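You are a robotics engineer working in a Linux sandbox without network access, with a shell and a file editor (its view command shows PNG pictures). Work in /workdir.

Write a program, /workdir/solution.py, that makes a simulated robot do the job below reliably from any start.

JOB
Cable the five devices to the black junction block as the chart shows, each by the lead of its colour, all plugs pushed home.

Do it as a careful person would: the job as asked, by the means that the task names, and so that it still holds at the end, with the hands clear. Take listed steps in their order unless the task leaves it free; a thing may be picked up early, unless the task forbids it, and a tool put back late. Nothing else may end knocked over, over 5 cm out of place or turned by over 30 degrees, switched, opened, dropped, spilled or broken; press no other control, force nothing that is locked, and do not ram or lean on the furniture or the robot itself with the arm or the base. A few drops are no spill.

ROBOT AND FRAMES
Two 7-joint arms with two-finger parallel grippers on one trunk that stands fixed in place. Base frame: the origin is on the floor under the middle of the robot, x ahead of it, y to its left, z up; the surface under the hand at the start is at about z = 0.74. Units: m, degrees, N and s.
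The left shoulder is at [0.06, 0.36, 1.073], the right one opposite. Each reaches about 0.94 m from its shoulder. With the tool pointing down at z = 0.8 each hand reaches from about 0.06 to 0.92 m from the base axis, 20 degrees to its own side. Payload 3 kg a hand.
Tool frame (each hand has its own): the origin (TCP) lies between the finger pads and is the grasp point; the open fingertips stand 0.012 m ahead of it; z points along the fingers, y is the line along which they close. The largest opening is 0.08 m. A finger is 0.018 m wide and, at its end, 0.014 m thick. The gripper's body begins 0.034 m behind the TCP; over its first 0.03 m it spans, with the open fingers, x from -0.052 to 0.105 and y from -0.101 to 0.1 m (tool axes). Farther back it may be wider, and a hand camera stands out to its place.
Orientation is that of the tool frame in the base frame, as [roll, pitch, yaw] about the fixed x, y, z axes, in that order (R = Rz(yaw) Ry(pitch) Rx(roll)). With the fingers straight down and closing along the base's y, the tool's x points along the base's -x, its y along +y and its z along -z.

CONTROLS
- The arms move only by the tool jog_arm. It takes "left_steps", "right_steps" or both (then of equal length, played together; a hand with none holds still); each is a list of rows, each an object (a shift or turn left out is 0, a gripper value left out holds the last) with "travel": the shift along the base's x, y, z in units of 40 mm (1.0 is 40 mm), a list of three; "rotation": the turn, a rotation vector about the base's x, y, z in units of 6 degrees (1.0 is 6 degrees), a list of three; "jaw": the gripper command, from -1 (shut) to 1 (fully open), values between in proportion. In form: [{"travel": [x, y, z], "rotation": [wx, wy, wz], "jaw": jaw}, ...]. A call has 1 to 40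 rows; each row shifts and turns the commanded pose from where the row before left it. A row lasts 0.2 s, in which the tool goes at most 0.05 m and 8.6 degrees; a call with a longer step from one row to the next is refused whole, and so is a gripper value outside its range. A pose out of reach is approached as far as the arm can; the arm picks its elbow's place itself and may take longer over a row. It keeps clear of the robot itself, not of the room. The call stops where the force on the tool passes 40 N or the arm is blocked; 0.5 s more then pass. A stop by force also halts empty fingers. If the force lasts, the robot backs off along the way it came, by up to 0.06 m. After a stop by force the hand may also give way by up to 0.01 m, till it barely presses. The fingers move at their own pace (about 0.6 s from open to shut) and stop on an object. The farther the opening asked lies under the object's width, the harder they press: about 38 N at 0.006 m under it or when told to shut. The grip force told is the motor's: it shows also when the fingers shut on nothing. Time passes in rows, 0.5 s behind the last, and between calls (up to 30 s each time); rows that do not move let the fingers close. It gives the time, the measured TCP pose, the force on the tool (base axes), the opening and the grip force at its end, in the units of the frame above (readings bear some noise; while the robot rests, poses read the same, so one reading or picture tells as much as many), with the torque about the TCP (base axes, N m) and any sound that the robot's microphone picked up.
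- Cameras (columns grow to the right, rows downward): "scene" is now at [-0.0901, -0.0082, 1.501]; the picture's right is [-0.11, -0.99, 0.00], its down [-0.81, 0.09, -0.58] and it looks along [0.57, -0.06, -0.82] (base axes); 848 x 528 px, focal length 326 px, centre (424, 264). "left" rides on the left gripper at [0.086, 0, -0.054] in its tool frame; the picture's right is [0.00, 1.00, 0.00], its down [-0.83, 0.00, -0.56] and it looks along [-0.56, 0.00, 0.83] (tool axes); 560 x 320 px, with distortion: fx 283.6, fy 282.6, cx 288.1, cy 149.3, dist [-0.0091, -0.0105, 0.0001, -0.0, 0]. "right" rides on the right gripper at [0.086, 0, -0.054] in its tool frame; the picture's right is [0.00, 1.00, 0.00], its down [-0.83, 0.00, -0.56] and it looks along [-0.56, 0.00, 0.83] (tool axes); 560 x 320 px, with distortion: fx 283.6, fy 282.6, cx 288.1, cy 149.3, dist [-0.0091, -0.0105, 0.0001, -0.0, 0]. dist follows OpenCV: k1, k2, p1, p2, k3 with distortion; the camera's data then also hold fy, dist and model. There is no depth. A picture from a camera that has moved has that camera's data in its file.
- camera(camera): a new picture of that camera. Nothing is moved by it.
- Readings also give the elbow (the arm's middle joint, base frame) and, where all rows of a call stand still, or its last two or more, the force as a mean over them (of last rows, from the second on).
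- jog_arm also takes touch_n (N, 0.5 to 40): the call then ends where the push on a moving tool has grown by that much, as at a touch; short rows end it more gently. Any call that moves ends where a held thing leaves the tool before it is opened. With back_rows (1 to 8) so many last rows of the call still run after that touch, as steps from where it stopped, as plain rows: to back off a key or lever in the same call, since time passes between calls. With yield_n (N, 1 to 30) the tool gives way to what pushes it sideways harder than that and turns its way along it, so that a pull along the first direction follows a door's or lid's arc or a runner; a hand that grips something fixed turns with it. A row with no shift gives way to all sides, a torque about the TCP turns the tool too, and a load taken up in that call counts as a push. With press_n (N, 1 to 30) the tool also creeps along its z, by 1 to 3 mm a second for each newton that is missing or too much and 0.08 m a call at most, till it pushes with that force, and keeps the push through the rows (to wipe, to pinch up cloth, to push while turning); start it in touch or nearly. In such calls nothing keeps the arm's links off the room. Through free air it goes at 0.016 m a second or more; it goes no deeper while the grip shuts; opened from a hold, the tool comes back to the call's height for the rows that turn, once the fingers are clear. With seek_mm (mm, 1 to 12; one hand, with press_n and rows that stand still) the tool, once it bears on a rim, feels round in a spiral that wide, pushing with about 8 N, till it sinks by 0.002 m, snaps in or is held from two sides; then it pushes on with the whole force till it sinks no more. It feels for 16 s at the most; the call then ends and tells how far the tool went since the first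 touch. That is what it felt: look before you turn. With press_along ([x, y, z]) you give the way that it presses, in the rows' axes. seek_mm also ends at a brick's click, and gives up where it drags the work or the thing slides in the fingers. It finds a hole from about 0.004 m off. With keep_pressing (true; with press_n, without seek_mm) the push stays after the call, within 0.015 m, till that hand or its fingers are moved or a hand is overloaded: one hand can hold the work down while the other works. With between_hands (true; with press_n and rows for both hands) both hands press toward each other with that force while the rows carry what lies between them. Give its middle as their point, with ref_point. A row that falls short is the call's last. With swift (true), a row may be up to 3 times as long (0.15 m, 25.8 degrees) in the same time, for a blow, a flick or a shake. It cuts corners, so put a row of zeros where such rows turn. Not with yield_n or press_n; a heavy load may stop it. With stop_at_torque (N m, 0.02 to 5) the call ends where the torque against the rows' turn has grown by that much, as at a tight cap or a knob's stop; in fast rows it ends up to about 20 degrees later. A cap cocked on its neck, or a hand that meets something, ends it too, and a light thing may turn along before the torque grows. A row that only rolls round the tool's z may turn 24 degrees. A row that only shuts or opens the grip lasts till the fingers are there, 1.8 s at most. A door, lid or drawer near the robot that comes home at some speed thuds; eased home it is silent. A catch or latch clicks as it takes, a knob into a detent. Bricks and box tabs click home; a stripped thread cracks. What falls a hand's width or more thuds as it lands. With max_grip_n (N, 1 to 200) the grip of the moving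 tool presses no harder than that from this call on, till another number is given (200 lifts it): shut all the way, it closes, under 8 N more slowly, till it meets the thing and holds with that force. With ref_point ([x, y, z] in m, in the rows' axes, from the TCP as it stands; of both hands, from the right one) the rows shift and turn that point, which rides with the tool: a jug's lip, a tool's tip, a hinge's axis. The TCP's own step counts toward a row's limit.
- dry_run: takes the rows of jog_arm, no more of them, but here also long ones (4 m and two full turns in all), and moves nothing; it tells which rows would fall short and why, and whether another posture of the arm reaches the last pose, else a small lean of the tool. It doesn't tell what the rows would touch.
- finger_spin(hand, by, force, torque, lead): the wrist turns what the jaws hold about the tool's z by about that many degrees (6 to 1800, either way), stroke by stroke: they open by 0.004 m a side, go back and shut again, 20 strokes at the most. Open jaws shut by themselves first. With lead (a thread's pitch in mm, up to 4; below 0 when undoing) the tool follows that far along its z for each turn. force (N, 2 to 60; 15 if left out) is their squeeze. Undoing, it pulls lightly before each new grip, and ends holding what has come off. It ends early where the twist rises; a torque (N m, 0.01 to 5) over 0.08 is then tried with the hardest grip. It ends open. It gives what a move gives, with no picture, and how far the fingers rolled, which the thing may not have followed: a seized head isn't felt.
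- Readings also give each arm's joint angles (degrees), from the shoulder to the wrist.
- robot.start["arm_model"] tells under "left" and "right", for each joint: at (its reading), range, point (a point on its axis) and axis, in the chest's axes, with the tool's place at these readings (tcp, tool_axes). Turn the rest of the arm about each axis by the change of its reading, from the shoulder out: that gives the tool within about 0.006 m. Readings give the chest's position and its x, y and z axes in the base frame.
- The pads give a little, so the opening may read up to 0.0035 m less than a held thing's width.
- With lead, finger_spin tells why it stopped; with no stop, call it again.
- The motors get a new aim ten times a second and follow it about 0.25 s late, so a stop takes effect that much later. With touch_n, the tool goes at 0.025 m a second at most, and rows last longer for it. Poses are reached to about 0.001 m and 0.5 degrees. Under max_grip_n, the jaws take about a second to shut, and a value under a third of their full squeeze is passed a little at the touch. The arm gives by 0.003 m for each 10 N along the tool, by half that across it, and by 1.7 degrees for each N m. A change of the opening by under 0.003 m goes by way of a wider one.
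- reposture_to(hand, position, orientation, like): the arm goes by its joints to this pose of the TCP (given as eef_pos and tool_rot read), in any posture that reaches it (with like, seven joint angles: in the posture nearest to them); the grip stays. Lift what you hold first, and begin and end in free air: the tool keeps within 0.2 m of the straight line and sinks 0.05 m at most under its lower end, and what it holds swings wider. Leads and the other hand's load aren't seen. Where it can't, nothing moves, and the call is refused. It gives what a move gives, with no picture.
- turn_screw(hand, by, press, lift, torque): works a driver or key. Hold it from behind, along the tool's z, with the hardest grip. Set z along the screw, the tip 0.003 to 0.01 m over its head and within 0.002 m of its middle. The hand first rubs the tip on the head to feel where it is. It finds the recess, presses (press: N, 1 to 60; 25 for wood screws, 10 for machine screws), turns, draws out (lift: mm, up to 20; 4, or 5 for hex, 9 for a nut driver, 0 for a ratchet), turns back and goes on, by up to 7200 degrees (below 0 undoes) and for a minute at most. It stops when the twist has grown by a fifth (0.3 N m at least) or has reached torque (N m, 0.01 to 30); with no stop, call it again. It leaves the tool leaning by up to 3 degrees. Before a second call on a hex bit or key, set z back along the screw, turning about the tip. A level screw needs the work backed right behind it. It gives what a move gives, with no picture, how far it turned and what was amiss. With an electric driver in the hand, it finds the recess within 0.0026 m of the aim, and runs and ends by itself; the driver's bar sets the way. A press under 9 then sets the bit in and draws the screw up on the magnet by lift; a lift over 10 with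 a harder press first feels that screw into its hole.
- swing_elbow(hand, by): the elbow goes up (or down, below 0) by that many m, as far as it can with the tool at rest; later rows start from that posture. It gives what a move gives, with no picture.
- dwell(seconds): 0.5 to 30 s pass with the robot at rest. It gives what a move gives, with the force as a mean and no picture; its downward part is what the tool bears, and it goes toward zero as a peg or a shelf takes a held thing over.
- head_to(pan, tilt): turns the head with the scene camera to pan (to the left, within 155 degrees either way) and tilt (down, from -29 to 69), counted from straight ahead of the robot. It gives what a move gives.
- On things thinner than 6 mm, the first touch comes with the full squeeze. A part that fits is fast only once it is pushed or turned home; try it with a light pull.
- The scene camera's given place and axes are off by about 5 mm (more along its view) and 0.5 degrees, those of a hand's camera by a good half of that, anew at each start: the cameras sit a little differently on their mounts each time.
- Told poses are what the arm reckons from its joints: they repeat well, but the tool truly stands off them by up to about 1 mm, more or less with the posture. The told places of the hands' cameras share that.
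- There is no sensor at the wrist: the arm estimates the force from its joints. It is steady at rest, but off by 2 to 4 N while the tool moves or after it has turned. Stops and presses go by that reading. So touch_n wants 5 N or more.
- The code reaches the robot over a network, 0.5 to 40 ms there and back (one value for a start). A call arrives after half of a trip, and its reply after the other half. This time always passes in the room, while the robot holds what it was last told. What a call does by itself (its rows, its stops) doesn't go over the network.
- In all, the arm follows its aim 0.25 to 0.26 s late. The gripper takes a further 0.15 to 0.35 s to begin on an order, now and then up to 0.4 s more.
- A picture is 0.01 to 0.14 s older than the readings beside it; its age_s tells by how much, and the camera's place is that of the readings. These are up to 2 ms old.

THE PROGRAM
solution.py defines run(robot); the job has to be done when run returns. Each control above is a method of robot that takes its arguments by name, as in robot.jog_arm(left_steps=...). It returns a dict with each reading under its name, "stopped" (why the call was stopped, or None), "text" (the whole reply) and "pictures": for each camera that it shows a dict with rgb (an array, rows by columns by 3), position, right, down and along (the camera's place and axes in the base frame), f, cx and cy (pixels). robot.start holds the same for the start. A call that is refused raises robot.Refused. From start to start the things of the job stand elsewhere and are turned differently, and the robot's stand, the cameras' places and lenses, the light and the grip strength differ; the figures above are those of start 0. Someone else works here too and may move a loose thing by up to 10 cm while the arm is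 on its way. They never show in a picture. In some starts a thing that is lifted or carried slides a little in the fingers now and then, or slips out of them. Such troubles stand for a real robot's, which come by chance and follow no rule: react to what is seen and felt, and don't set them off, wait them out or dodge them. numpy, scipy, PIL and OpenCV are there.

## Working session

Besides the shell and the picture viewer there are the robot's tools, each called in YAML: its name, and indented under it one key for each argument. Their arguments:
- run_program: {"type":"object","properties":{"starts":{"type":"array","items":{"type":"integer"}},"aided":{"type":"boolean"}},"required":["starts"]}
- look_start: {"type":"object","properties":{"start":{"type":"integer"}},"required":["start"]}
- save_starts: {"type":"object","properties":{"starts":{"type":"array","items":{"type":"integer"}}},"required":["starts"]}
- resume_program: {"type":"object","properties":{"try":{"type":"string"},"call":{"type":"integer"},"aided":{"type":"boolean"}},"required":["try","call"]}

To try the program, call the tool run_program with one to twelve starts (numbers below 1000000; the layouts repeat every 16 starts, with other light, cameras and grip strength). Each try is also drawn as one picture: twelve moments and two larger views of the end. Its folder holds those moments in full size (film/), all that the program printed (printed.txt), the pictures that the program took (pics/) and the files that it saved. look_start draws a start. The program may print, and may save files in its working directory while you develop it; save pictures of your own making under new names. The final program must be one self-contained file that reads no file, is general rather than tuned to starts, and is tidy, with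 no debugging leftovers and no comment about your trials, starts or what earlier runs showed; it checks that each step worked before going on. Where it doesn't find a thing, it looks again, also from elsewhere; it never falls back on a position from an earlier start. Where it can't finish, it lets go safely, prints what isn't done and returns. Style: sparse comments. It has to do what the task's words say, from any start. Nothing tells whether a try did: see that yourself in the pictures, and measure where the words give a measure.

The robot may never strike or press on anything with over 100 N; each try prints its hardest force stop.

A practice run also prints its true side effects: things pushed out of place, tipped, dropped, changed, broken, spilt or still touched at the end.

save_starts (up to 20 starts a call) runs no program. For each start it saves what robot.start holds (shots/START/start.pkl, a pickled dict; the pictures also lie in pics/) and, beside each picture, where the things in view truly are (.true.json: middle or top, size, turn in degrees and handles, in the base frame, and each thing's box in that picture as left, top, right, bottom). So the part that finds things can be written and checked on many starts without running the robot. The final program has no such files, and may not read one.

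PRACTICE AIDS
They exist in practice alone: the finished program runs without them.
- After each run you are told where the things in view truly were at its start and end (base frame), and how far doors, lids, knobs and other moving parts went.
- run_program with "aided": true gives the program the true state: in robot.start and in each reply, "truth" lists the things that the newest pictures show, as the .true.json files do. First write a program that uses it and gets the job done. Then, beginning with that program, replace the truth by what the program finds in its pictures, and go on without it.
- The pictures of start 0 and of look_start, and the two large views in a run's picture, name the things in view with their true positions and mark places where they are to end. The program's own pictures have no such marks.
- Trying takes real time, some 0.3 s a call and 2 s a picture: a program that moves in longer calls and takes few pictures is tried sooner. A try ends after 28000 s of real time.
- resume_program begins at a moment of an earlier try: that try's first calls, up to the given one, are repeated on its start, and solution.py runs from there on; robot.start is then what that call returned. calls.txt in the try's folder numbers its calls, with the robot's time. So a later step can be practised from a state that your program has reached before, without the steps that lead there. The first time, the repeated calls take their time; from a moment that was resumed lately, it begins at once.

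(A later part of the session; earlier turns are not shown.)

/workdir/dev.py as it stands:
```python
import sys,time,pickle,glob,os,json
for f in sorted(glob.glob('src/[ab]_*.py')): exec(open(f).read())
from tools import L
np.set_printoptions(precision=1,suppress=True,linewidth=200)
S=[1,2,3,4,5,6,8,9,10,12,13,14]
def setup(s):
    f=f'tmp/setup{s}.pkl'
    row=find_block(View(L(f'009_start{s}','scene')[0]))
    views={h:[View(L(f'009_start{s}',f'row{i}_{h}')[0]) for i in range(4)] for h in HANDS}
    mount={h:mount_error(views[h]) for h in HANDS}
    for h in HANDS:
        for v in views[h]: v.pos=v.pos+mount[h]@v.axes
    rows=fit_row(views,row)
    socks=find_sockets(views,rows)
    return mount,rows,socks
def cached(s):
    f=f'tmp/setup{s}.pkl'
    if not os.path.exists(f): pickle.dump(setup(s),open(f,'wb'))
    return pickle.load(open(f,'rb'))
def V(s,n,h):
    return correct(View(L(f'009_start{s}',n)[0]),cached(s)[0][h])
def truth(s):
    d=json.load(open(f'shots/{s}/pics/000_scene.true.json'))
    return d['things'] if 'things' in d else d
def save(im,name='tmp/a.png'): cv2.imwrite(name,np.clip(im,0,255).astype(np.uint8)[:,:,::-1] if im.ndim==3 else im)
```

```bash
cd /workdir; python - <<'E'
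import glob,re,numpy as np
rows=[]
for d in sorted(glob.glob('runs/02[23]_*')):
    cx=None
    for l in open(d+'/log.txt'):
        l=re.sub(r'\s+',' ',l.replace("'",'').replace('array','').replace('np.float64','')).strip()
        m=re.match(r'layout True \[ ?(\S+) +(\S+)',l)
        if m: cx,cy=float(m[1]),float(m[2])
        m=re.match(r'choose \((\w+), (\w+), d(\S+) u(\S+), to (\S+), \(final, (\S+),',l)
        if m: ch=m
        m=re.match(r'push (\w+) .*\[([^\]]*)\]$',l)
        if m and ch:
            j=np.array(m[2].split(),float); h=1 if ch[1]=='left' else -1
            x=cx-float(ch[3]); y=cy+float(ch[4])
            rows.append((h*int(ch[6])>0,np.hypot(x-0.06,y-0.36*h),ch[1][0],x,y*h,h*int(ch[6]),j)); ch=None
for r in sorted(rows,key=lambda r:r[:2]):
    j=r[6]; 
    if j[5]<15 or abs(j[2])>100 or abs(j[4])>100 or r[1]<0.36: print(int(r[0]),'%.2f'%r[1],r[2],'%.2f %.2f'%r[3:5],r[5],j, '<<<' if j[5]<0 else '')
print(len(rows))
E
```

```text
0 0.31 l 0.29 0.14 -91 [  39.   44.    4.   98.  145.  -28. -108.] <<<
0 0.34 l 0.31 0.13 -89 [  39.   44.    5.   98.  144.  -28. -108.] <<<
0 0.34 l 0.29 0.11 -93 [-77. -63. 120. 119.  79.  33.  -6.] 
0 0.35 r 0.29 0.10 -92 [ 16.  38.  24. 118. 109. -26. -82.] <<<
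0 0.35 l 0.34 0.14 -92 [-86. -52. 123. 132.  92.  26. -34.] 
0 0.36 l 0.26 0.06 -99 [  38.   43.    5.   99.  142.  -28. -106.] <<<
0 0.37 l 0.27 0.06 -96 [ 28.  45.  20. 102. 123. -33. -90.] <<<
0 0.37 l 0.28 0.07 -94 [-71. -74. 112. 125.  95.  44. -16.] 
0 0.37 l 0.36 0.14 -89 [ 15.  37.  25. 120. 107. -27. -80.] <<<
0 0.38 l 0.34 0.11 -93 [-91. -46. 133. 129.  78.  16. -21.] 
0 0.40 l 0.26 0.02 -91 [-84. -53. 130. 121.  68.  22.  -2.] 
0 0.40 l 0.33 0.07 -88 [-74. -68. 115. 124.  91.  39. -16.] 
0 0.40 l 0.26 0.02 -96 [-69. -77. 111. 119.  92.  46.  -8.] 
0 0.42 l 0.39 0.10 -89 [-96. -62. 128. 104.  66.  30.  -3.] 
0 0.43 r 0.37 0.07 -90 [-87. -49. 131. 126.  73.  19. -11.] 
0 0.44 l 0.43 0.11 -73 [-93. -44. 135. 130.  77.  14. -20.] 
0 0.45 r 0.40 0.07 -108 [-82. -55. 125. 125.  79.  25. -13.] 
0 0.45 r 0.40 0.06 -83 [-88. -49. 126. 132.  89.  22. -32.] 
0 0.47 r 0.42 0.06 -91 [ 149.  -55. -122.  121.  -96.   45.   90.] 
0 0.47 r 0.35 -0.01 -88 [-68. -80. 110. 124.  97.  49. -12.] 
0 0.47 l 0.40 0.04 -92 [ 74.  44. -36. 120.  50.  13.   2.] 
0 0.47 l 0.46 0.10 -76 [-102.  -55.  132.  114.   71.   24.  -18.] 
0 0.48 r 0.37 -0.00 -90 [-74. -67. 116. 124.  89.  37. -14.] 
0 0.48 l 0.39 0.02 -92 [-94. -64. 126. 104.  70.  32.  -3.] 
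0 0.49 l 0.53 0.23 -38 [ 64.  39. -28. 123.  27.   8.  18.] 
0 0.49 r 0.31 -0.06 -119 [-72. -71. 114. 124.  92.  41. -14.] 
0 0.49 l 0.41 0.02 -90 [-90. -72. 118. 103.  79.  40.  -7.] 
0 0.51 r 0.47 0.06 -97 [-94. -51. 130. 122.  77.  22. -20.] 
0 0.51 r 0.47 0.06 -88 [ 75.  46. -35. 116.  39.  14.  14.] 
0 0.51 l 0.42 0.00 -47 [-70. -82. 108. 133. 106.  54. -28.] 
0 0.53 r 0.45 0.01 -88 [ 44.  39. -14. 115. -12.  11.  45.] 
0 0.55 r 0.47 0.00 -90 [ 63.  44. -30. 114.  31.  13.  14.] 
0 0.55 l 0.49 0.02 -9 [ 26.  29. -13. 133. -48.  -2.  63.] <<<
0 0.72 r 0.30 -0.32 -88 [ 50.  31. -18. 130. -32.   4.  68.] 
0 0.74 r 0.39 -0.30 -159 [-84. -82. 115.  73.  63.  52.  34.] 
1 0.26 l 0.30 0.48 102 [-80. -83. 107. 142. 114.  60. -49.] 
1 0.27 l 0.33 0.34 91 [-85. -52. 124. 132.  93.  25. -33.] 
1 0.27 l 0.30 0.48 99 [-84. -72. 110. 142. 112.  51. -53.] 
1 0.27 r 0.33 0.34 94 [-93. -46. 127. 136.  98.  21. -47.] 
1 0.27 r 0.33 0.34 96 [-140.  -26.  163.  146.    6.   -8.   20.] <<<
1 0.27 l 0.31 0.48 96 [-92. -55. 117. 140. 107.  35. -60.] 
1 0.27 l 0.30 0.49 100 [-82. -78. 109. 142. 114.  55. -51.] 
1 0.28 r 0.32 0.25 111 [-68. -82. 108. 129. 103.  52. -20.] 
1 0.29 l 0.35 0.38 93 [-81. -80. 109. 129. 107.  53. -36.] 
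1 0.30 r 0.35 0.31 136 [-164.  -37.  137.  135.  -82.  -30.   70.] <<<
1 0.30 l 0.27 0.15 79 [-85. -60. 116. 139. 106.  37. -50.] 
1 0.30 r 0.36 0.41 82 [-84. -80. 108. 143. 115.  58. -53.] 
1 0.30 r 0.33 0.49 96 [-153.  -29.  143.  143.  -68.  -20.   67.] <<<
1 0.31 r 0.31 0.54 94 [-115.  -56.  114.  140.  109.   44.  -83.] 
1 0.31 l 0.35 0.26 110 [-69. -82. 108. 129. 101.  54. -20.] 
1 0.31 r 0.36 0.40 87 [-144.  -26.  157.  148.  -20.  -13.   36.] <<<
1 0.31 r 0.34 0.49 98 [-89. -82. 107. 144. 117.  62. -60.] 
1 0.31 r 0.37 0.36 77 [-155.  -26.  152.  146.  -50.  -15.   53.] <<<
1 0.31 l 0.37 0.33 95 [-163.  -28.  163.  139.  -41.   -9.   46.] <<<
1 0.31 r 0.35 0.25 101 [-72. -71. 113. 129.  96.  42. -21.] 
1 0.31 r 0.37 0.37 76 [-77. -80. 108. 141. 112.  56. -44.] 
1 0.31 l 0.37 0.42 80 [-80. -71. 111. 139. 109.  47. -46.] 
1 0.32 r 0.38 0.36 118 [-68. -79. 110. 120.  93.  47.  -7.] 
1 0.32 r 0.37 0.41 77 [-83. -80. 108. 143. 115.  58. -54.] 
1 0.32 r 0.38 0.38 91 [-86. -56. 133. 109.  50.  25.  20.] 
1 0.32 r 0.37 0.40 75 [-95. -55. 116. 140. 106.  36. -62.] 
1 0.32 l 0.37 0.44 87 [-90. -53. 118. 138. 101.  32. -51.] 
1 0.32 l 0.36 0.25 93 [-72. -81. 108. 138. 109.  55. -35.] 
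1 0.32 l 0.36 0.47 72 [-99. -70. 109. 143. 113.  54. -70.] 
1 0.32 r 0.35 0.22 100 [-104.  -82.  106.  142.  118.   67.  -73.] 
1 0.32 l 0.36 0.24 100 [-73. -76. 109. 138. 107.  50. -36.] 
1 0.32 l 0.38 0.42 101 [-92. -83. 108. 123. 107.  55. -40.] 
1 0.33 l 0.34 0.53 89 [-104.  -48.  120.  140.  107.   31.  -72.] 
1 0.33 r 0.39 0.32 91 [-144.  -30.  164.  138.   -4.   -5.   27.] <<<
1 0.33 r 0.39 0.37 78 [-76. -82. 108. 141. 113.  57. -44.] 
1 0.33 r 0.38 0.27 93 [-123.  -30.  156.  137.   -2.   -1.   40.] <<<
1 0.33 l 0.31 0.57 93 [-95. -81. 107. 144. 117.  63. -66.] 
1 0.33 r 0.39 0.42 85 [-94. -47. 124. 138. 101.  24. -54.] 
1 0.33 r 0.37 0.23 105 [-152.  -32.  140.  141.  -72.  -22.   70.] <<<
1 0.33 r 0.39 0.31 82 [-80. -57. 121. 129.  89.  28. -24.] 
1 0.33 r 0.38 0.27 98 [-123.  -30.  156.  137.    1.   -1.   36.] <<<
1 0.34 l 0.38 0.25 97 [-85. -62. 130. 100.  52.  32.  23.] 
1 0.34 l 0.39 0.43 102 [-102.  -61.  120.  122.   94.   36.  -44.] 
1 0.34 r 0.38 0.49 88 [-98. -61. 113. 142. 110.  44. -68.] 
1 0.35 l 0.40 0.43 100 [-95. -75. 111. 122. 103.  49. -42.] 
1 0.35 l 0.39 0.26 85 [-137.  -27.  154.  145.  -28.   -9.   51.] <<<
1 0.35 l 0.41 0.31 107 [-122.  -30.  156.  139.    2.   -2.   36.] <<<
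1 0.35 l 0.38 0.22 88 [-93. -45. 139. 123.  54.  14.   6.] 
1 0.35 l 0.40 0.27 110 [-155.  -29.  145.  142.  -68.  -19.   66.] <<<
1 0.35 r 0.41 0.36 64 [-100.  -49.  120.  140.  106.   30.  -66.] 
1 0.35 l 0.41 0.31 89 [-90. -47. 131. 130.  81.  18. -23.] 
1 0.35 r 0.33 0.13 98 [-101.  -54.  116.  141.  108.   38.  -70.] 
1 0.36 l 0.30 0.10 100 [-77. -66. 115. 132.  99.  38. -31.] 
1 0.36 r 0.40 0.24 97 [-110.  -37.  152.  127.   14.    7.   35.] 
1 0.36 r 0.41 0.30 78 [-123.  -30.  159.  139.   42.   -4.   -3.] <<<
1 0.36 l 0.42 0.34 88 [-157.  -32.  140.  140.  -74.  -24.   67.] <<<
1 0.36 r 0.40 0.24 81 [-75. -64. 117. 129.  93.  35. -22.] 
1 0.36 r 0.42 0.37 90 [-101.  -50.  149.  102.   18.   25.   43.] 
1 0.36 l 0.40 0.49 88 [-89. -81. 107. 134. 112.  58. -50.] 
1 0.36 l 0.39 0.51 113 [-165.  -28.  165.  139.  -42.   -8.   45.] <<<
1 0.37 l 0.43 0.37 54 [ 44.  28. -23. 139. -42.  -4.  66.] <<<
1 0.37 l 0.42 0.31 117 [-154.  -34.  137.  140.  -76.  -26.   71.] <<<
1 0.37 r 0.42 0.30 91 [-141.  -35.  164.  124.    4.    4.   24.] 
1 0.37 r 0.42 0.30 88 [-112.  -62.  118.  125.  100.   40.  -60.] 
1 0.37 r 0.30 0.08 91 [-111.  -34.  151.  134.   48.    3.   -1.] 
1 0.37 r 0.42 0.45 100 [-162.  -28.  163.  139.  -41.   -9.   46.] <<<
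1 0.37 r 0.43 0.34 78 [ 42.  26. -27. 144. -36.  -9.  55.] <<<
1 0.37 r 0.43 0.40 65 [ 37.  28. -32. 144. -52. -13.  64.] <<<
1 0.37 r 0.43 0.36 85 [-140.  -30.  161.  137.   -0.   -2.   25.] <<<
1 0.37 r 0.43 0.35 58 [-76. -81. 108. 140. 112.  56. -42.] 
1 0.37 r 0.40 0.21 89 [-76. -75. 116.  97.  70.  44.  17.] 
1 0.38 r 0.43 0.43 80 [ 27.  28. -31. 144. -60. -16.  63.] <<<
1 0.38 r 0.44 0.34 78 [ 41.  26. -27. 144. -37.  -9.  56.] <<<
1 0.38 l 0.42 0.48 74 [-86. -68. 111. 142. 110.  46. -54.] 
1 0.38 l 0.41 0.21 110 [-86. -53. 121. 136.  98.  28. -42.] 
1 0.38 r 0.43 0.47 78 [-87. -83. 107. 144. 117.  62. -58.] 
1 0.38 r 0.44 0.28 76 [-70. -80. 108. 134. 105.  52. -27.] 
1 0.39 l 0.43 0.48 78 [ 30.  26. -27. 148. -40. -14.  48.] <<<
1 0.39 l 0.41 0.52 86 [-100.  -39.  141.  131.   70.    9.  -18.] 
1 0.39 r 0.42 0.21 70 [-121.  -31.  155.  137.    9.   -1.   31.] <<<
1 0.39 r 0.42 0.20 68 [-70. -83. 109. 105.  85.  51.   8.] 
1 0.39 l 0.39 0.57 88 [-104.  -58.  114.  142.  111.   43.  -75.] 
1 0.39 l 0.42 0.21 93 [-91. -46. 129. 133.  87.  18. -33.] 
1 0.39 l 0.29 0.04 89 [-95. -44. 140. 124.  51.  13.   8.] 
1 0.39 l 0.41 0.54 77 [-151.  -31.  140.  142.  -70.  -22.   69.] <<<
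1 0.40 l 0.29 0.04 95 [-74. -64. 118. 122.  83.  34.  -8.] 
1 0.40 r 0.44 0.26 77 [ 41.  27. -23. 146. -14. -10.  37.] <<<
1 0.40 l 0.42 0.20 97 [-114.  -34.  153.  132.   16.    3.   29.] 
1 0.40 r 0.42 0.53 88 [-14.  28.  -1. 137. -55.  -7.  41.] <<<
1 0.41 r 0.40 0.14 71 [-71. -77. 110. 134. 104.  49. -29.] 
1 0.41 r 0.46 0.46 78 [  7.  28. -11. 134. -70.  -6.  70.] <<<
1 0.41 l 0.44 0.53 93 [-103.  -81.  107.  126.  109.   58.  -55.] 
1 0.42 r 0.45 0.49 64 [ 26.  30. -36. 143. -66. -20.  65.] <<<
1 0.42 l 0.37 0.07 101 [-69. -82. 107. 118.  91.  53.  -5.] 
1 0.42 r 0.44 0.19 70 [-76. -74. 110. 138. 108.  48. -39.] 
1 0.42 l 0.41 0.13 88 [-123.  -30.  159.  140.   40.   -4.   -1.] <<<
1 0.42 l 0.48 0.39 110 [-104.  -79.  108.  125.  108.   56.  -56.] 
1 0.42 l 0.34 0.04 87 [-116.  -32.  155.  137.   32.   -1.   11.] <<<
1 0.42 l 0.34 0.04 86 [-70. -76. 111. 130. 100.  46. -22.] 
1 0.42 l 0.33 0.03 95 [-80. -57. 124. 124.  79.  28. -11.] 
1 0.43 l 0.49 0.37 29 [-98. -57. 115. 141. 110.  39. -68.] 
1 0.43 r 0.47 0.49 94 [ -4.  31.  -0. 132. -27.  -3.  23.] <<<
1 0.43 l 0.44 0.17 90 [-92. -46. 136. 126.  64.  14.  -5.] 
1 0.43 l 0.37 0.06 65 [-79. -60. 123. 120.  77.  29.  -6.] 
1 0.43 l 0.48 0.27 53 [ 15.  27. -13. 140. -30.  -8.  35.] <<<
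1 0.43 r 0.48 0.28 94 [ 36.  35. -14. 125.  -8.   4.  33.] 
1 0.44 r 0.46 0.19 105 [-94. -55. 134. 108.  52.  24.  12.] 
1 0.44 l 0.31 0.00 93 [-70. -76. 111. 124.  93.  45. -13.] 
1 0.44 l 0.50 0.32 114 [-103.  -80.  108.  126.  110.   57.  -55.] 
1 0.44 r 0.50 0.37 98 [-106.  -58.  142.   92.   35.   28.   25.] 
1 0.44 r 0.36 0.04 89 [-80. -72. 115. 117.  89.  41. -14.] 
1 0.45 l 0.42 0.10 42 [ 46.  28. -20. 135. -39.   1.  68.] 
1 0.45 r 0.51 0.38 72 [  9.  32.  -4. 128. -44.   1.  50.] 
1 0.45 l 0.42 0.10 91 [-86. -54. 131. 114.  58.  25.  10.] 
1 0.45 l 0.43 0.11 95 [-88. -80. 109. 117.  99.  51. -28.] 
1 0.45 r 0.31 -0.01 99 [-86. -50. 128. 129.  85.  21. -24.] 
1 0.45 r 0.51 0.34 54 [ 36.  34.  -7. 122. -41.   9.  70.] 
1 0.45 r 0.51 0.38 76 [ 11.  32.  -5. 129. -37.  -0.  45.] 
1 0.45 l 0.38 0.04 86 [-103.  -38.  137.  135.   92.   11.  -46.] 
1 0.45 r 0.48 0.53 76 [  14.   37.  -33.  123. -100.  -23.   95.] <<<
1 0.46 r 0.52 0.38 84 [ 12.  32.  -6. 129. -37.  -1.  44.] <<<
1 0.47 l 0.43 0.07 90 [-86. -62. 120. 121.  86.  33. -22.] 
1 0.47 l 0.41 0.04 81 [-69. -77. 110. 125.  96.  47. -15.] 
1 0.47 l 0.52 0.26 93 [-100.  -58.  126.  117.   82.   28.  -28.] 
1 0.47 r 0.53 0.43 68 [-12.  32.   5. 129. -52.  -0.  43.] 
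1 0.47 l 0.42 0.05 87 [-95. -44. 139. 127.  63.  12.  -6.] 
1 0.48 r 0.53 0.29 67 [ 28.  34.  -9. 124. -29.   5.  50.] 
1 0.48 l 0.42 0.05 85 [-103.  -39.  137.  135.   91.   11.  -44.] 
1 0.48 r 0.38 0.00 74 [ 70.  37. -28. 127.  15.   7.  34.] 
1 0.48 l 0.41 0.02 73 [-70. -75. 112. 120.  90.  44.  -8.] 
1 0.49 l 0.48 0.12 55 [ 53.  38. -18. 118. -13.  10.  52.] 
1 0.49 l 0.42 0.03 82 [-71. -73. 114. 120.  88.  42.  -8.] 
1 0.49 l 0.45 0.07 94 [-86. -83. 110.  96.  84.  50.   0.] 
1 0.50 r 0.36 -0.04 91 [ 70.  42. -32. 122.  42.  10.   7.] 
1 0.50 l 0.41 0.00 91 [-88. -78. 110. 116.  98.  49. -28.] 
1 0.51 l 0.42 0.00 90 [-86. -52. 124. 132.  88.  25. -30.] 
1 0.51 l 0.36 -0.06 90 [-83. -67. 117. 121.  90.  37. -22.] 
1 0.53 l 0.46 0.00 92 [-92. -68. 120. 108.  82.  37. -14.] 
1 0.55 l 0.51 0.03 104 [-97. -59. 128. 110.  70.  29. -10.] 
179
```

```bash
cd /workdir; python - <<'E'
import glob,re,numpy as np,collections
rows=[]
for d in sorted(glob.glob('runs/019_*')+glob.glob('runs/02[23]_*')):
    for l in open(d+'/log.txt'):
        l=re.sub(r'\s+',' ',l.replace("'",'').replace('array','').replace('np.float64','')).strip()
        m=re.match(r'push True \[([^\]]*)\] w (\S+) (\S+) (.*) \[([^\]]*)\]$',l)
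        if m: rows.append((d[5:],np.array(m[1].split(),float),m[3],m[4][:14]+m[4][28:50],np.array(m[5].split(),float)))
print(collections.Counter((r[2],re.sub(r'\d+','',r[3])) for r in rows))
for none in (True,False):
    x=np.array([r[1][0] for r in rows if r[3].startswith('None')==none]); print(none,len(x),np.percentile(x,[0,5,25,50,75,95,100]))
for r in rows:
    if r[3].startswith('None'): print(r[0],r[1],r[4])
E
```

```text
Counter({('snap', 'stopped in row): the force on the to'): 113, ('snap', 'stopped in rowd): the force on the t'): 75, ('snap', 'stopped in row: the force on the too'): 52, ('snap', 'stopped in row: it sank and bears ag'): 30, ('snap', 'None'): 26, ('snap', 'stopped in row): it sank and bears a'): 25})
True 26 [-1.5    0.525  0.8    1.6    2.075  2.85   2.9  ]
False 295 [-5.5  -3.3  -1.4  -0.5   0.4   1.63  4.7 ]
019_start18 [0.5 0.5 0.6] [-101.  -50.  141.  110.   40.   20.   18.]
019_start18 [ 2.4 -0.8  0.1] [-129.  -40.  132.  132.   97.   23.  -76.]
019_start19 [ 2.7  0.4 -0.2] [-71. -74. 111. 125.  94.  45. -15.]
019_start19 [ 2.6  0.5 -0.8] [ 33.  30. -37. 142. -67. -18.  72.]
019_start20 [ 1.9  0.8 -1.7] [-125.  -46.  133.  124.   89.   24.  -61.]
019_start23 [ 1.4  0.5 -0.7] [-81. -56. 124. 124.  80.  26. -13.]
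019_start25 [ 1.7 -0.3 -0.6] [-97. -45. 143. 118.  36.  14.  22.]
019_start26 [ 1.6  0.3 -1.1] [-98. -42. 143. 124.  45.  12.  11.]
019_start26 [ 1.4  0.6 -1.1] [ 28.  44.  19. 102. 124. -32. -92.]
022_start17 [1.7 0.5 0.1] [  38.   43.    5.   99.  142.  -28. -106.]
022_start17 [ 2.4 -0.2 -0.2] [-84. -80. 108. 143. 115.  58. -53.]
022_start18 [ 1.4  1.2 -1. ] [-162.  -28.  163.  139.  -41.   -9.   46.]
022_start18 [ 2.9 -0.2 -0.5] [  14.   37.  -33.  123. -100.  -23.   95.]
022_start18 [-1.5  0.4 -1.6] [-165.  -28.  165.  139.  -42.   -8.   45.]
022_start19 [ 0.6  1.2 -1.2] [-123.  -30.  156.  137.    1.   -1.   36.]
022_start24 [ 0.6  1.7 -0.2] [ 56.  43.  -9. 103. -24.  23.  71.]
022_start25 [1.6 0.7 0.5] [-152.  -32.  140.  141.  -72.  -22.   70.]
022_start26 [1.2 0.7 0.3] [ 28.  45.  20. 102. 123. -33. -90.]
022_start30 [ 0.8 -1.  -0.1] [ 46.  28. -20. 135. -39.   1.  68.]
023_start17 [ 0.8  1.3 -0.7] [  39.   44.    5.   98.  144.  -28. -108.]
023_start18 [2.1 1.3 0.1] [-14.  28.  -1. 137. -55.  -7.  41.]
023_start19 [ 1.9  0.5 -1.2] [  39.   44.    4.   98.  145.  -28. -108.]
023_start19 [ 2.9  0.9 -0.1] [-80. -83. 107. 142. 114.  60. -49.]
023_start19 [ 0.8  0.8 -1.3] [-140.  -26.  163.  146.    6.   -8.   20.]
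023_start19 [ 2.   0.9 -0.5] [-95. -55. 116. 140. 106.  36. -62.]
023_start22 [ 0.6  0.5 -0.3] [ 16.  38.  24. 118. 109. -26. -82.]
```

View /workdir/runs/023_start22/film.png

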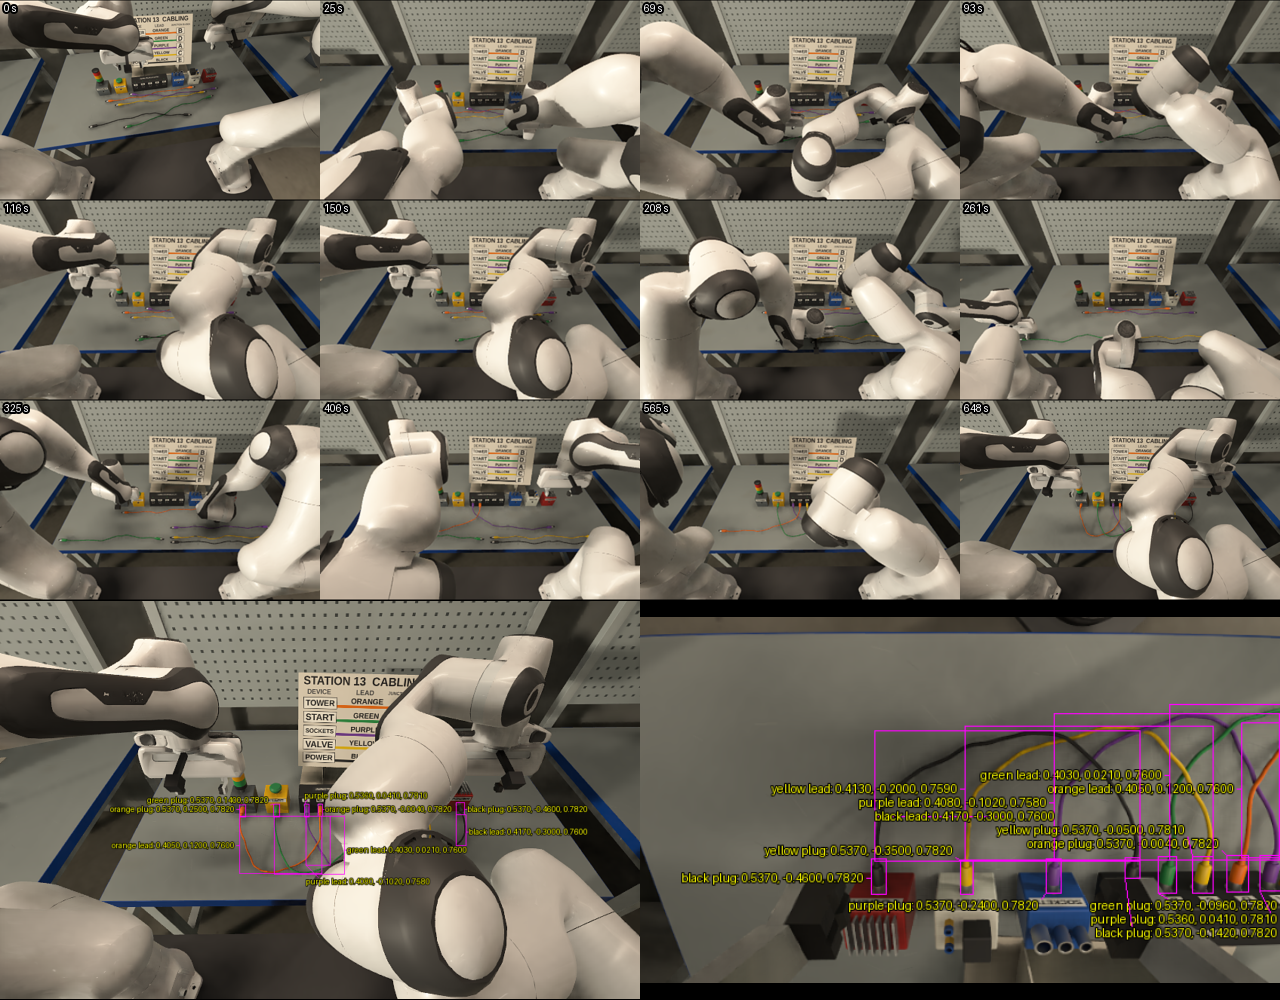

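```bash
cd /workdir; sed -n 1,60p runs/023_start22/log.txt | cut -c1-240; sed -n 252,267p src/d_job.py
```

```text
layout True [ 0.556 -0.046  0.   ] {'left': array([-0.3,  0.1, -0.7]), 'right': array([-1. ,  1.2, -0.3])} 10.3
T15 survey v9 or(56,259,88|0.90) or(26,-275,-91|0.89) gr(254,147,94|0.85) gr(125,-370,-77|0.82) pu(27,109,75|0.89) pu(61,-424,-91|0.85) ye(95,197,92|0.90) ye(79,-337,-89|0.87) bl(230,-190,-100|0.96) bl(220,339,94|0.94)
  choose ('left', 'black', 'd0.220 u0.339', 'to -0.096', ('side', 94, 4, 1.0))
  spot d0.270 u-0.050
  choose ('right', 'black', 'd0.230 u-0.190', 'to -0.415', ('side', -100, 4, 1.0))
  spot d0.270 u-0.580
  close v10 ('off', array([0.5, 2. , 0. ]), 0.84, 'side', 4, 'z0.7538', 1.0)
  take True w 0.014 z0.7543
    cannot follow right [ 0.325 -0.234  0.754] -101
  close v11 ('off', array([-1.,  2.,  0.]), 0.86, 'side', 24, 'z0.7558', 1.2)
  take True w 0.014 z0.7562
    move ['left', 'right'] {'step': 0.03} SHORT None stopped in row 13 (left hand): the arm was blocked (arm near the other arm); the commanded pose is now the mea 
    move ['left'] {'step': 0.008, 'touch_n': 6} SHORT None stopped in row 10 (left hand): the force on the tool changed by as much as was asked; the commanded pose now l 
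    move ['left'] {'step': 0.008, 'touch_n': 9} SHORT None stopped in row 2 (left hand): the force on the tool changed by as much as was asked; the commanded pose now li 
  put True d0.247 u0.127 d0.252 u-0.403
    reposture left True [ 14. -30.   3. 149.   6.  76.  14.] 54.0
    move ['right'] {} SHORT None None [(array([ 0.306, -0.448,  0.84 ]), array([-59., -86., 108., 174.,  90.,  66.,  47.]))]
    reposture right True [  1. -33.   1. 151.   1.  77.   2.] 58.4
T60 survey v13 or(55,258,89|0.89) or(25,-275,-90|0.88) gr(257,147,102|0.82) gr(131,-372,-79|0.80) pu(26,108,74|0.88) pu(61,-425,-91|0.84) ye(95,197,92|0.91) ye(78,-337,-88|0.88) bl(252,-406,-94|0.93) bl(235,126,88|0.90)
  choose ('left', 'black', 'd0.235 u0.126', 'to -0.096', ('ends', -2, 12, 1.63))
  spot d0.265 u-0.050
  choose ('right', 'black', 'd0.252 u-0.406', 'to -0.415', ('side', -94, 4, 1.24))
  spot d0.265 u-0.580
  close v14 ('off', array([-1.5,  2. ,  0. ]), 0.65, 'ends', 12, 'z0.7620', 1.64)
  take True w 0.0454 z0.7613
    cannot follow right [ 0.302 -0.452  0.754] -95
    cannot follow right [ 0.302 -0.452  0.756] -95
    cannot follow right [ 0.306 -0.412  0.754] -95
  close v15 None
T81 survey v17 or(56,259,88|0.90) or(25,-275,-91|0.88) gr(256,148,102|0.86) gr(130,-373,-79|0.82) pu(27,109,74|0.88) pu(61,-424,-90|0.85) ye(95,197,92|0.90) ye(79,-338,-89|0.86) bl(252,-408,-94|0.93) bl(237,125,89|0.87)
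    cannot follow right [ 0.303 -0.462  0.762] -5
    cannot follow right [ 0.295 -0.462  0.755] 10
  choose ('right', 'black', 'd0.252 u-0.408', 'to -0.415', ('ends', -4, -25, 1.96))
  spot d0.265 u-0.580
  choose ('left', 'black', 'd0.237 u0.125', 'to -0.096', ('side', 89, 4, 1.56))
  spot d0.265 u-0.050
    cannot follow right [ 0.302 -0.462  0.762] -5
    cannot follow right [ 0.294 -0.461  0.755] 10
  close v18 ('off', array([-1. ,  0.5,  0. ]), 0.77, 'ends', -25, 'z0.7629', 1.96)
  take True w 0.0454 z0.7628
  close v19 ('off', array([1.5, 3. , 0. ]), 0.62, 'side', 4, 'z0.7574', 1.62)
  take False w 0.0205 z0.7568
T110 survey v21 or(26,-275,-91|0.89) or(55,258,89|0.89) gr(247,149,99|0.86) gr(130,-372,-80|0.83) pu(26,107,74|0.88) pu(61,-425,-90|0.84) ye(94,196,92|0.91) ye(79,-338,-88|0.86) bl(253,-407,-94|0.93) bl(231,126,87|0.86)
    cannot follow right [ 0.302 -0.461  0.762] -5
    cannot follow right [ 0.294 -0.46   0.755] 10
  choose ('right', 'black', 'd0.253 u-0.407', 'to -0.415', ('ends', -4, -25, 1.96))
  spot d0.265 u-0.580
  choose ('left', 'black', 'd0.231 u0.126', 'to -0.096', ('ends', -3, 12, 1.75))
  spot d0.265 u-0.050
    cannot follow right [ 0.301 -0.46   0.762] -5
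    cannot follow right [ 0.293 -0.459  0.755] 10
  close v22 ('off', array([-1.5,  1. ,  0. ]), 0.77, 'ends', -25, 'z0.7629', 1.96)
  take True w 0.0454 z0.7625
  close v23 ('off', array([-0.5,  2. ,  0. ]), 0.88, 'ends', 12, 'z0.7620', 1.64)
  take True w 0.0454 z0.7623
  put True d0.265 u-0.590 d0.264 u-0.041
T144 survey v25 or(55,258,88|0.90) or(25,-275,-90|0.88) gr(249,150,99|0.85) gr(130,-372,-80|0.83) pu(26,108,74|0.88) pu(61,-424,-91|0.82) ye(95,197,92|0.89) ye(78,-337,-88|0.85) bl(264,-51,92|0.90) bl(266,-582,-89|0.89)
    cannot follow left [0.307 0.105 0.754] 99
  choose ('left', 'green', 'd0.249 u0.150', 'to 0.187', ('side', 99, 24, 1.2))
  spot d0.245 u0.580
            lack = np.max([need - bench.read(room, spots + along * way) for along, need in ((-0.03, 0.012), (-0.003, 0.034), (0.025, 0.016))], 0)
            cost = base + 40 * np.maximum(lack, 0) + 100 * np.maximum(lack - 0.015, 0) + abs(turn) / 100 + 3 * max(-way @ self.row.ahead, 0)
            cost += 100 * np.maximum(np.interp(way @ self.row.ahead, (0.5, 0.95), (0.13, 0.085)) - depth, 0)
            if cost.min() < best[0]:
                best = cost.min(), Plug(plug.colour, spots[np.unravel_index(cost.argmin(), cost.shape)], plug.yaw + turn)
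        return best[1]

    def shift_path(self, pick):
        plug, grasp, spot = pick.plug, pick.grasp, pick.spot or self.free_spot(pick.plug, pick.socket)
        turn = Rotation.from_euler("z", spot.yaw - plug.yaw, degrees=True).as_matrix()
        pos, rot = spot.pos + turn @ (grasp.pos - plug.pos), turn @ grasp.rot
        if not self.clear(pos, rot, grasp.opening):
            rot = grasp.rot
        away = 0.5 * self.row.ahead * (self.row.depth(plug.pos) < 0.06)
        return [(grasp.pos + pick.lift * (UP - away), grasp.rot), (pos + pick.lift * UP, rot), (pos + 0.01 * UP, rot), (pos, rot)]
```

```bash
cd /workdir; python mont.py 023_start17 21 25 29 33 37 41; cp tmp/a.png tmp/b.png; python mont.py 023_start28 21 24 27 31 35 44
```

```text
(no output)
```

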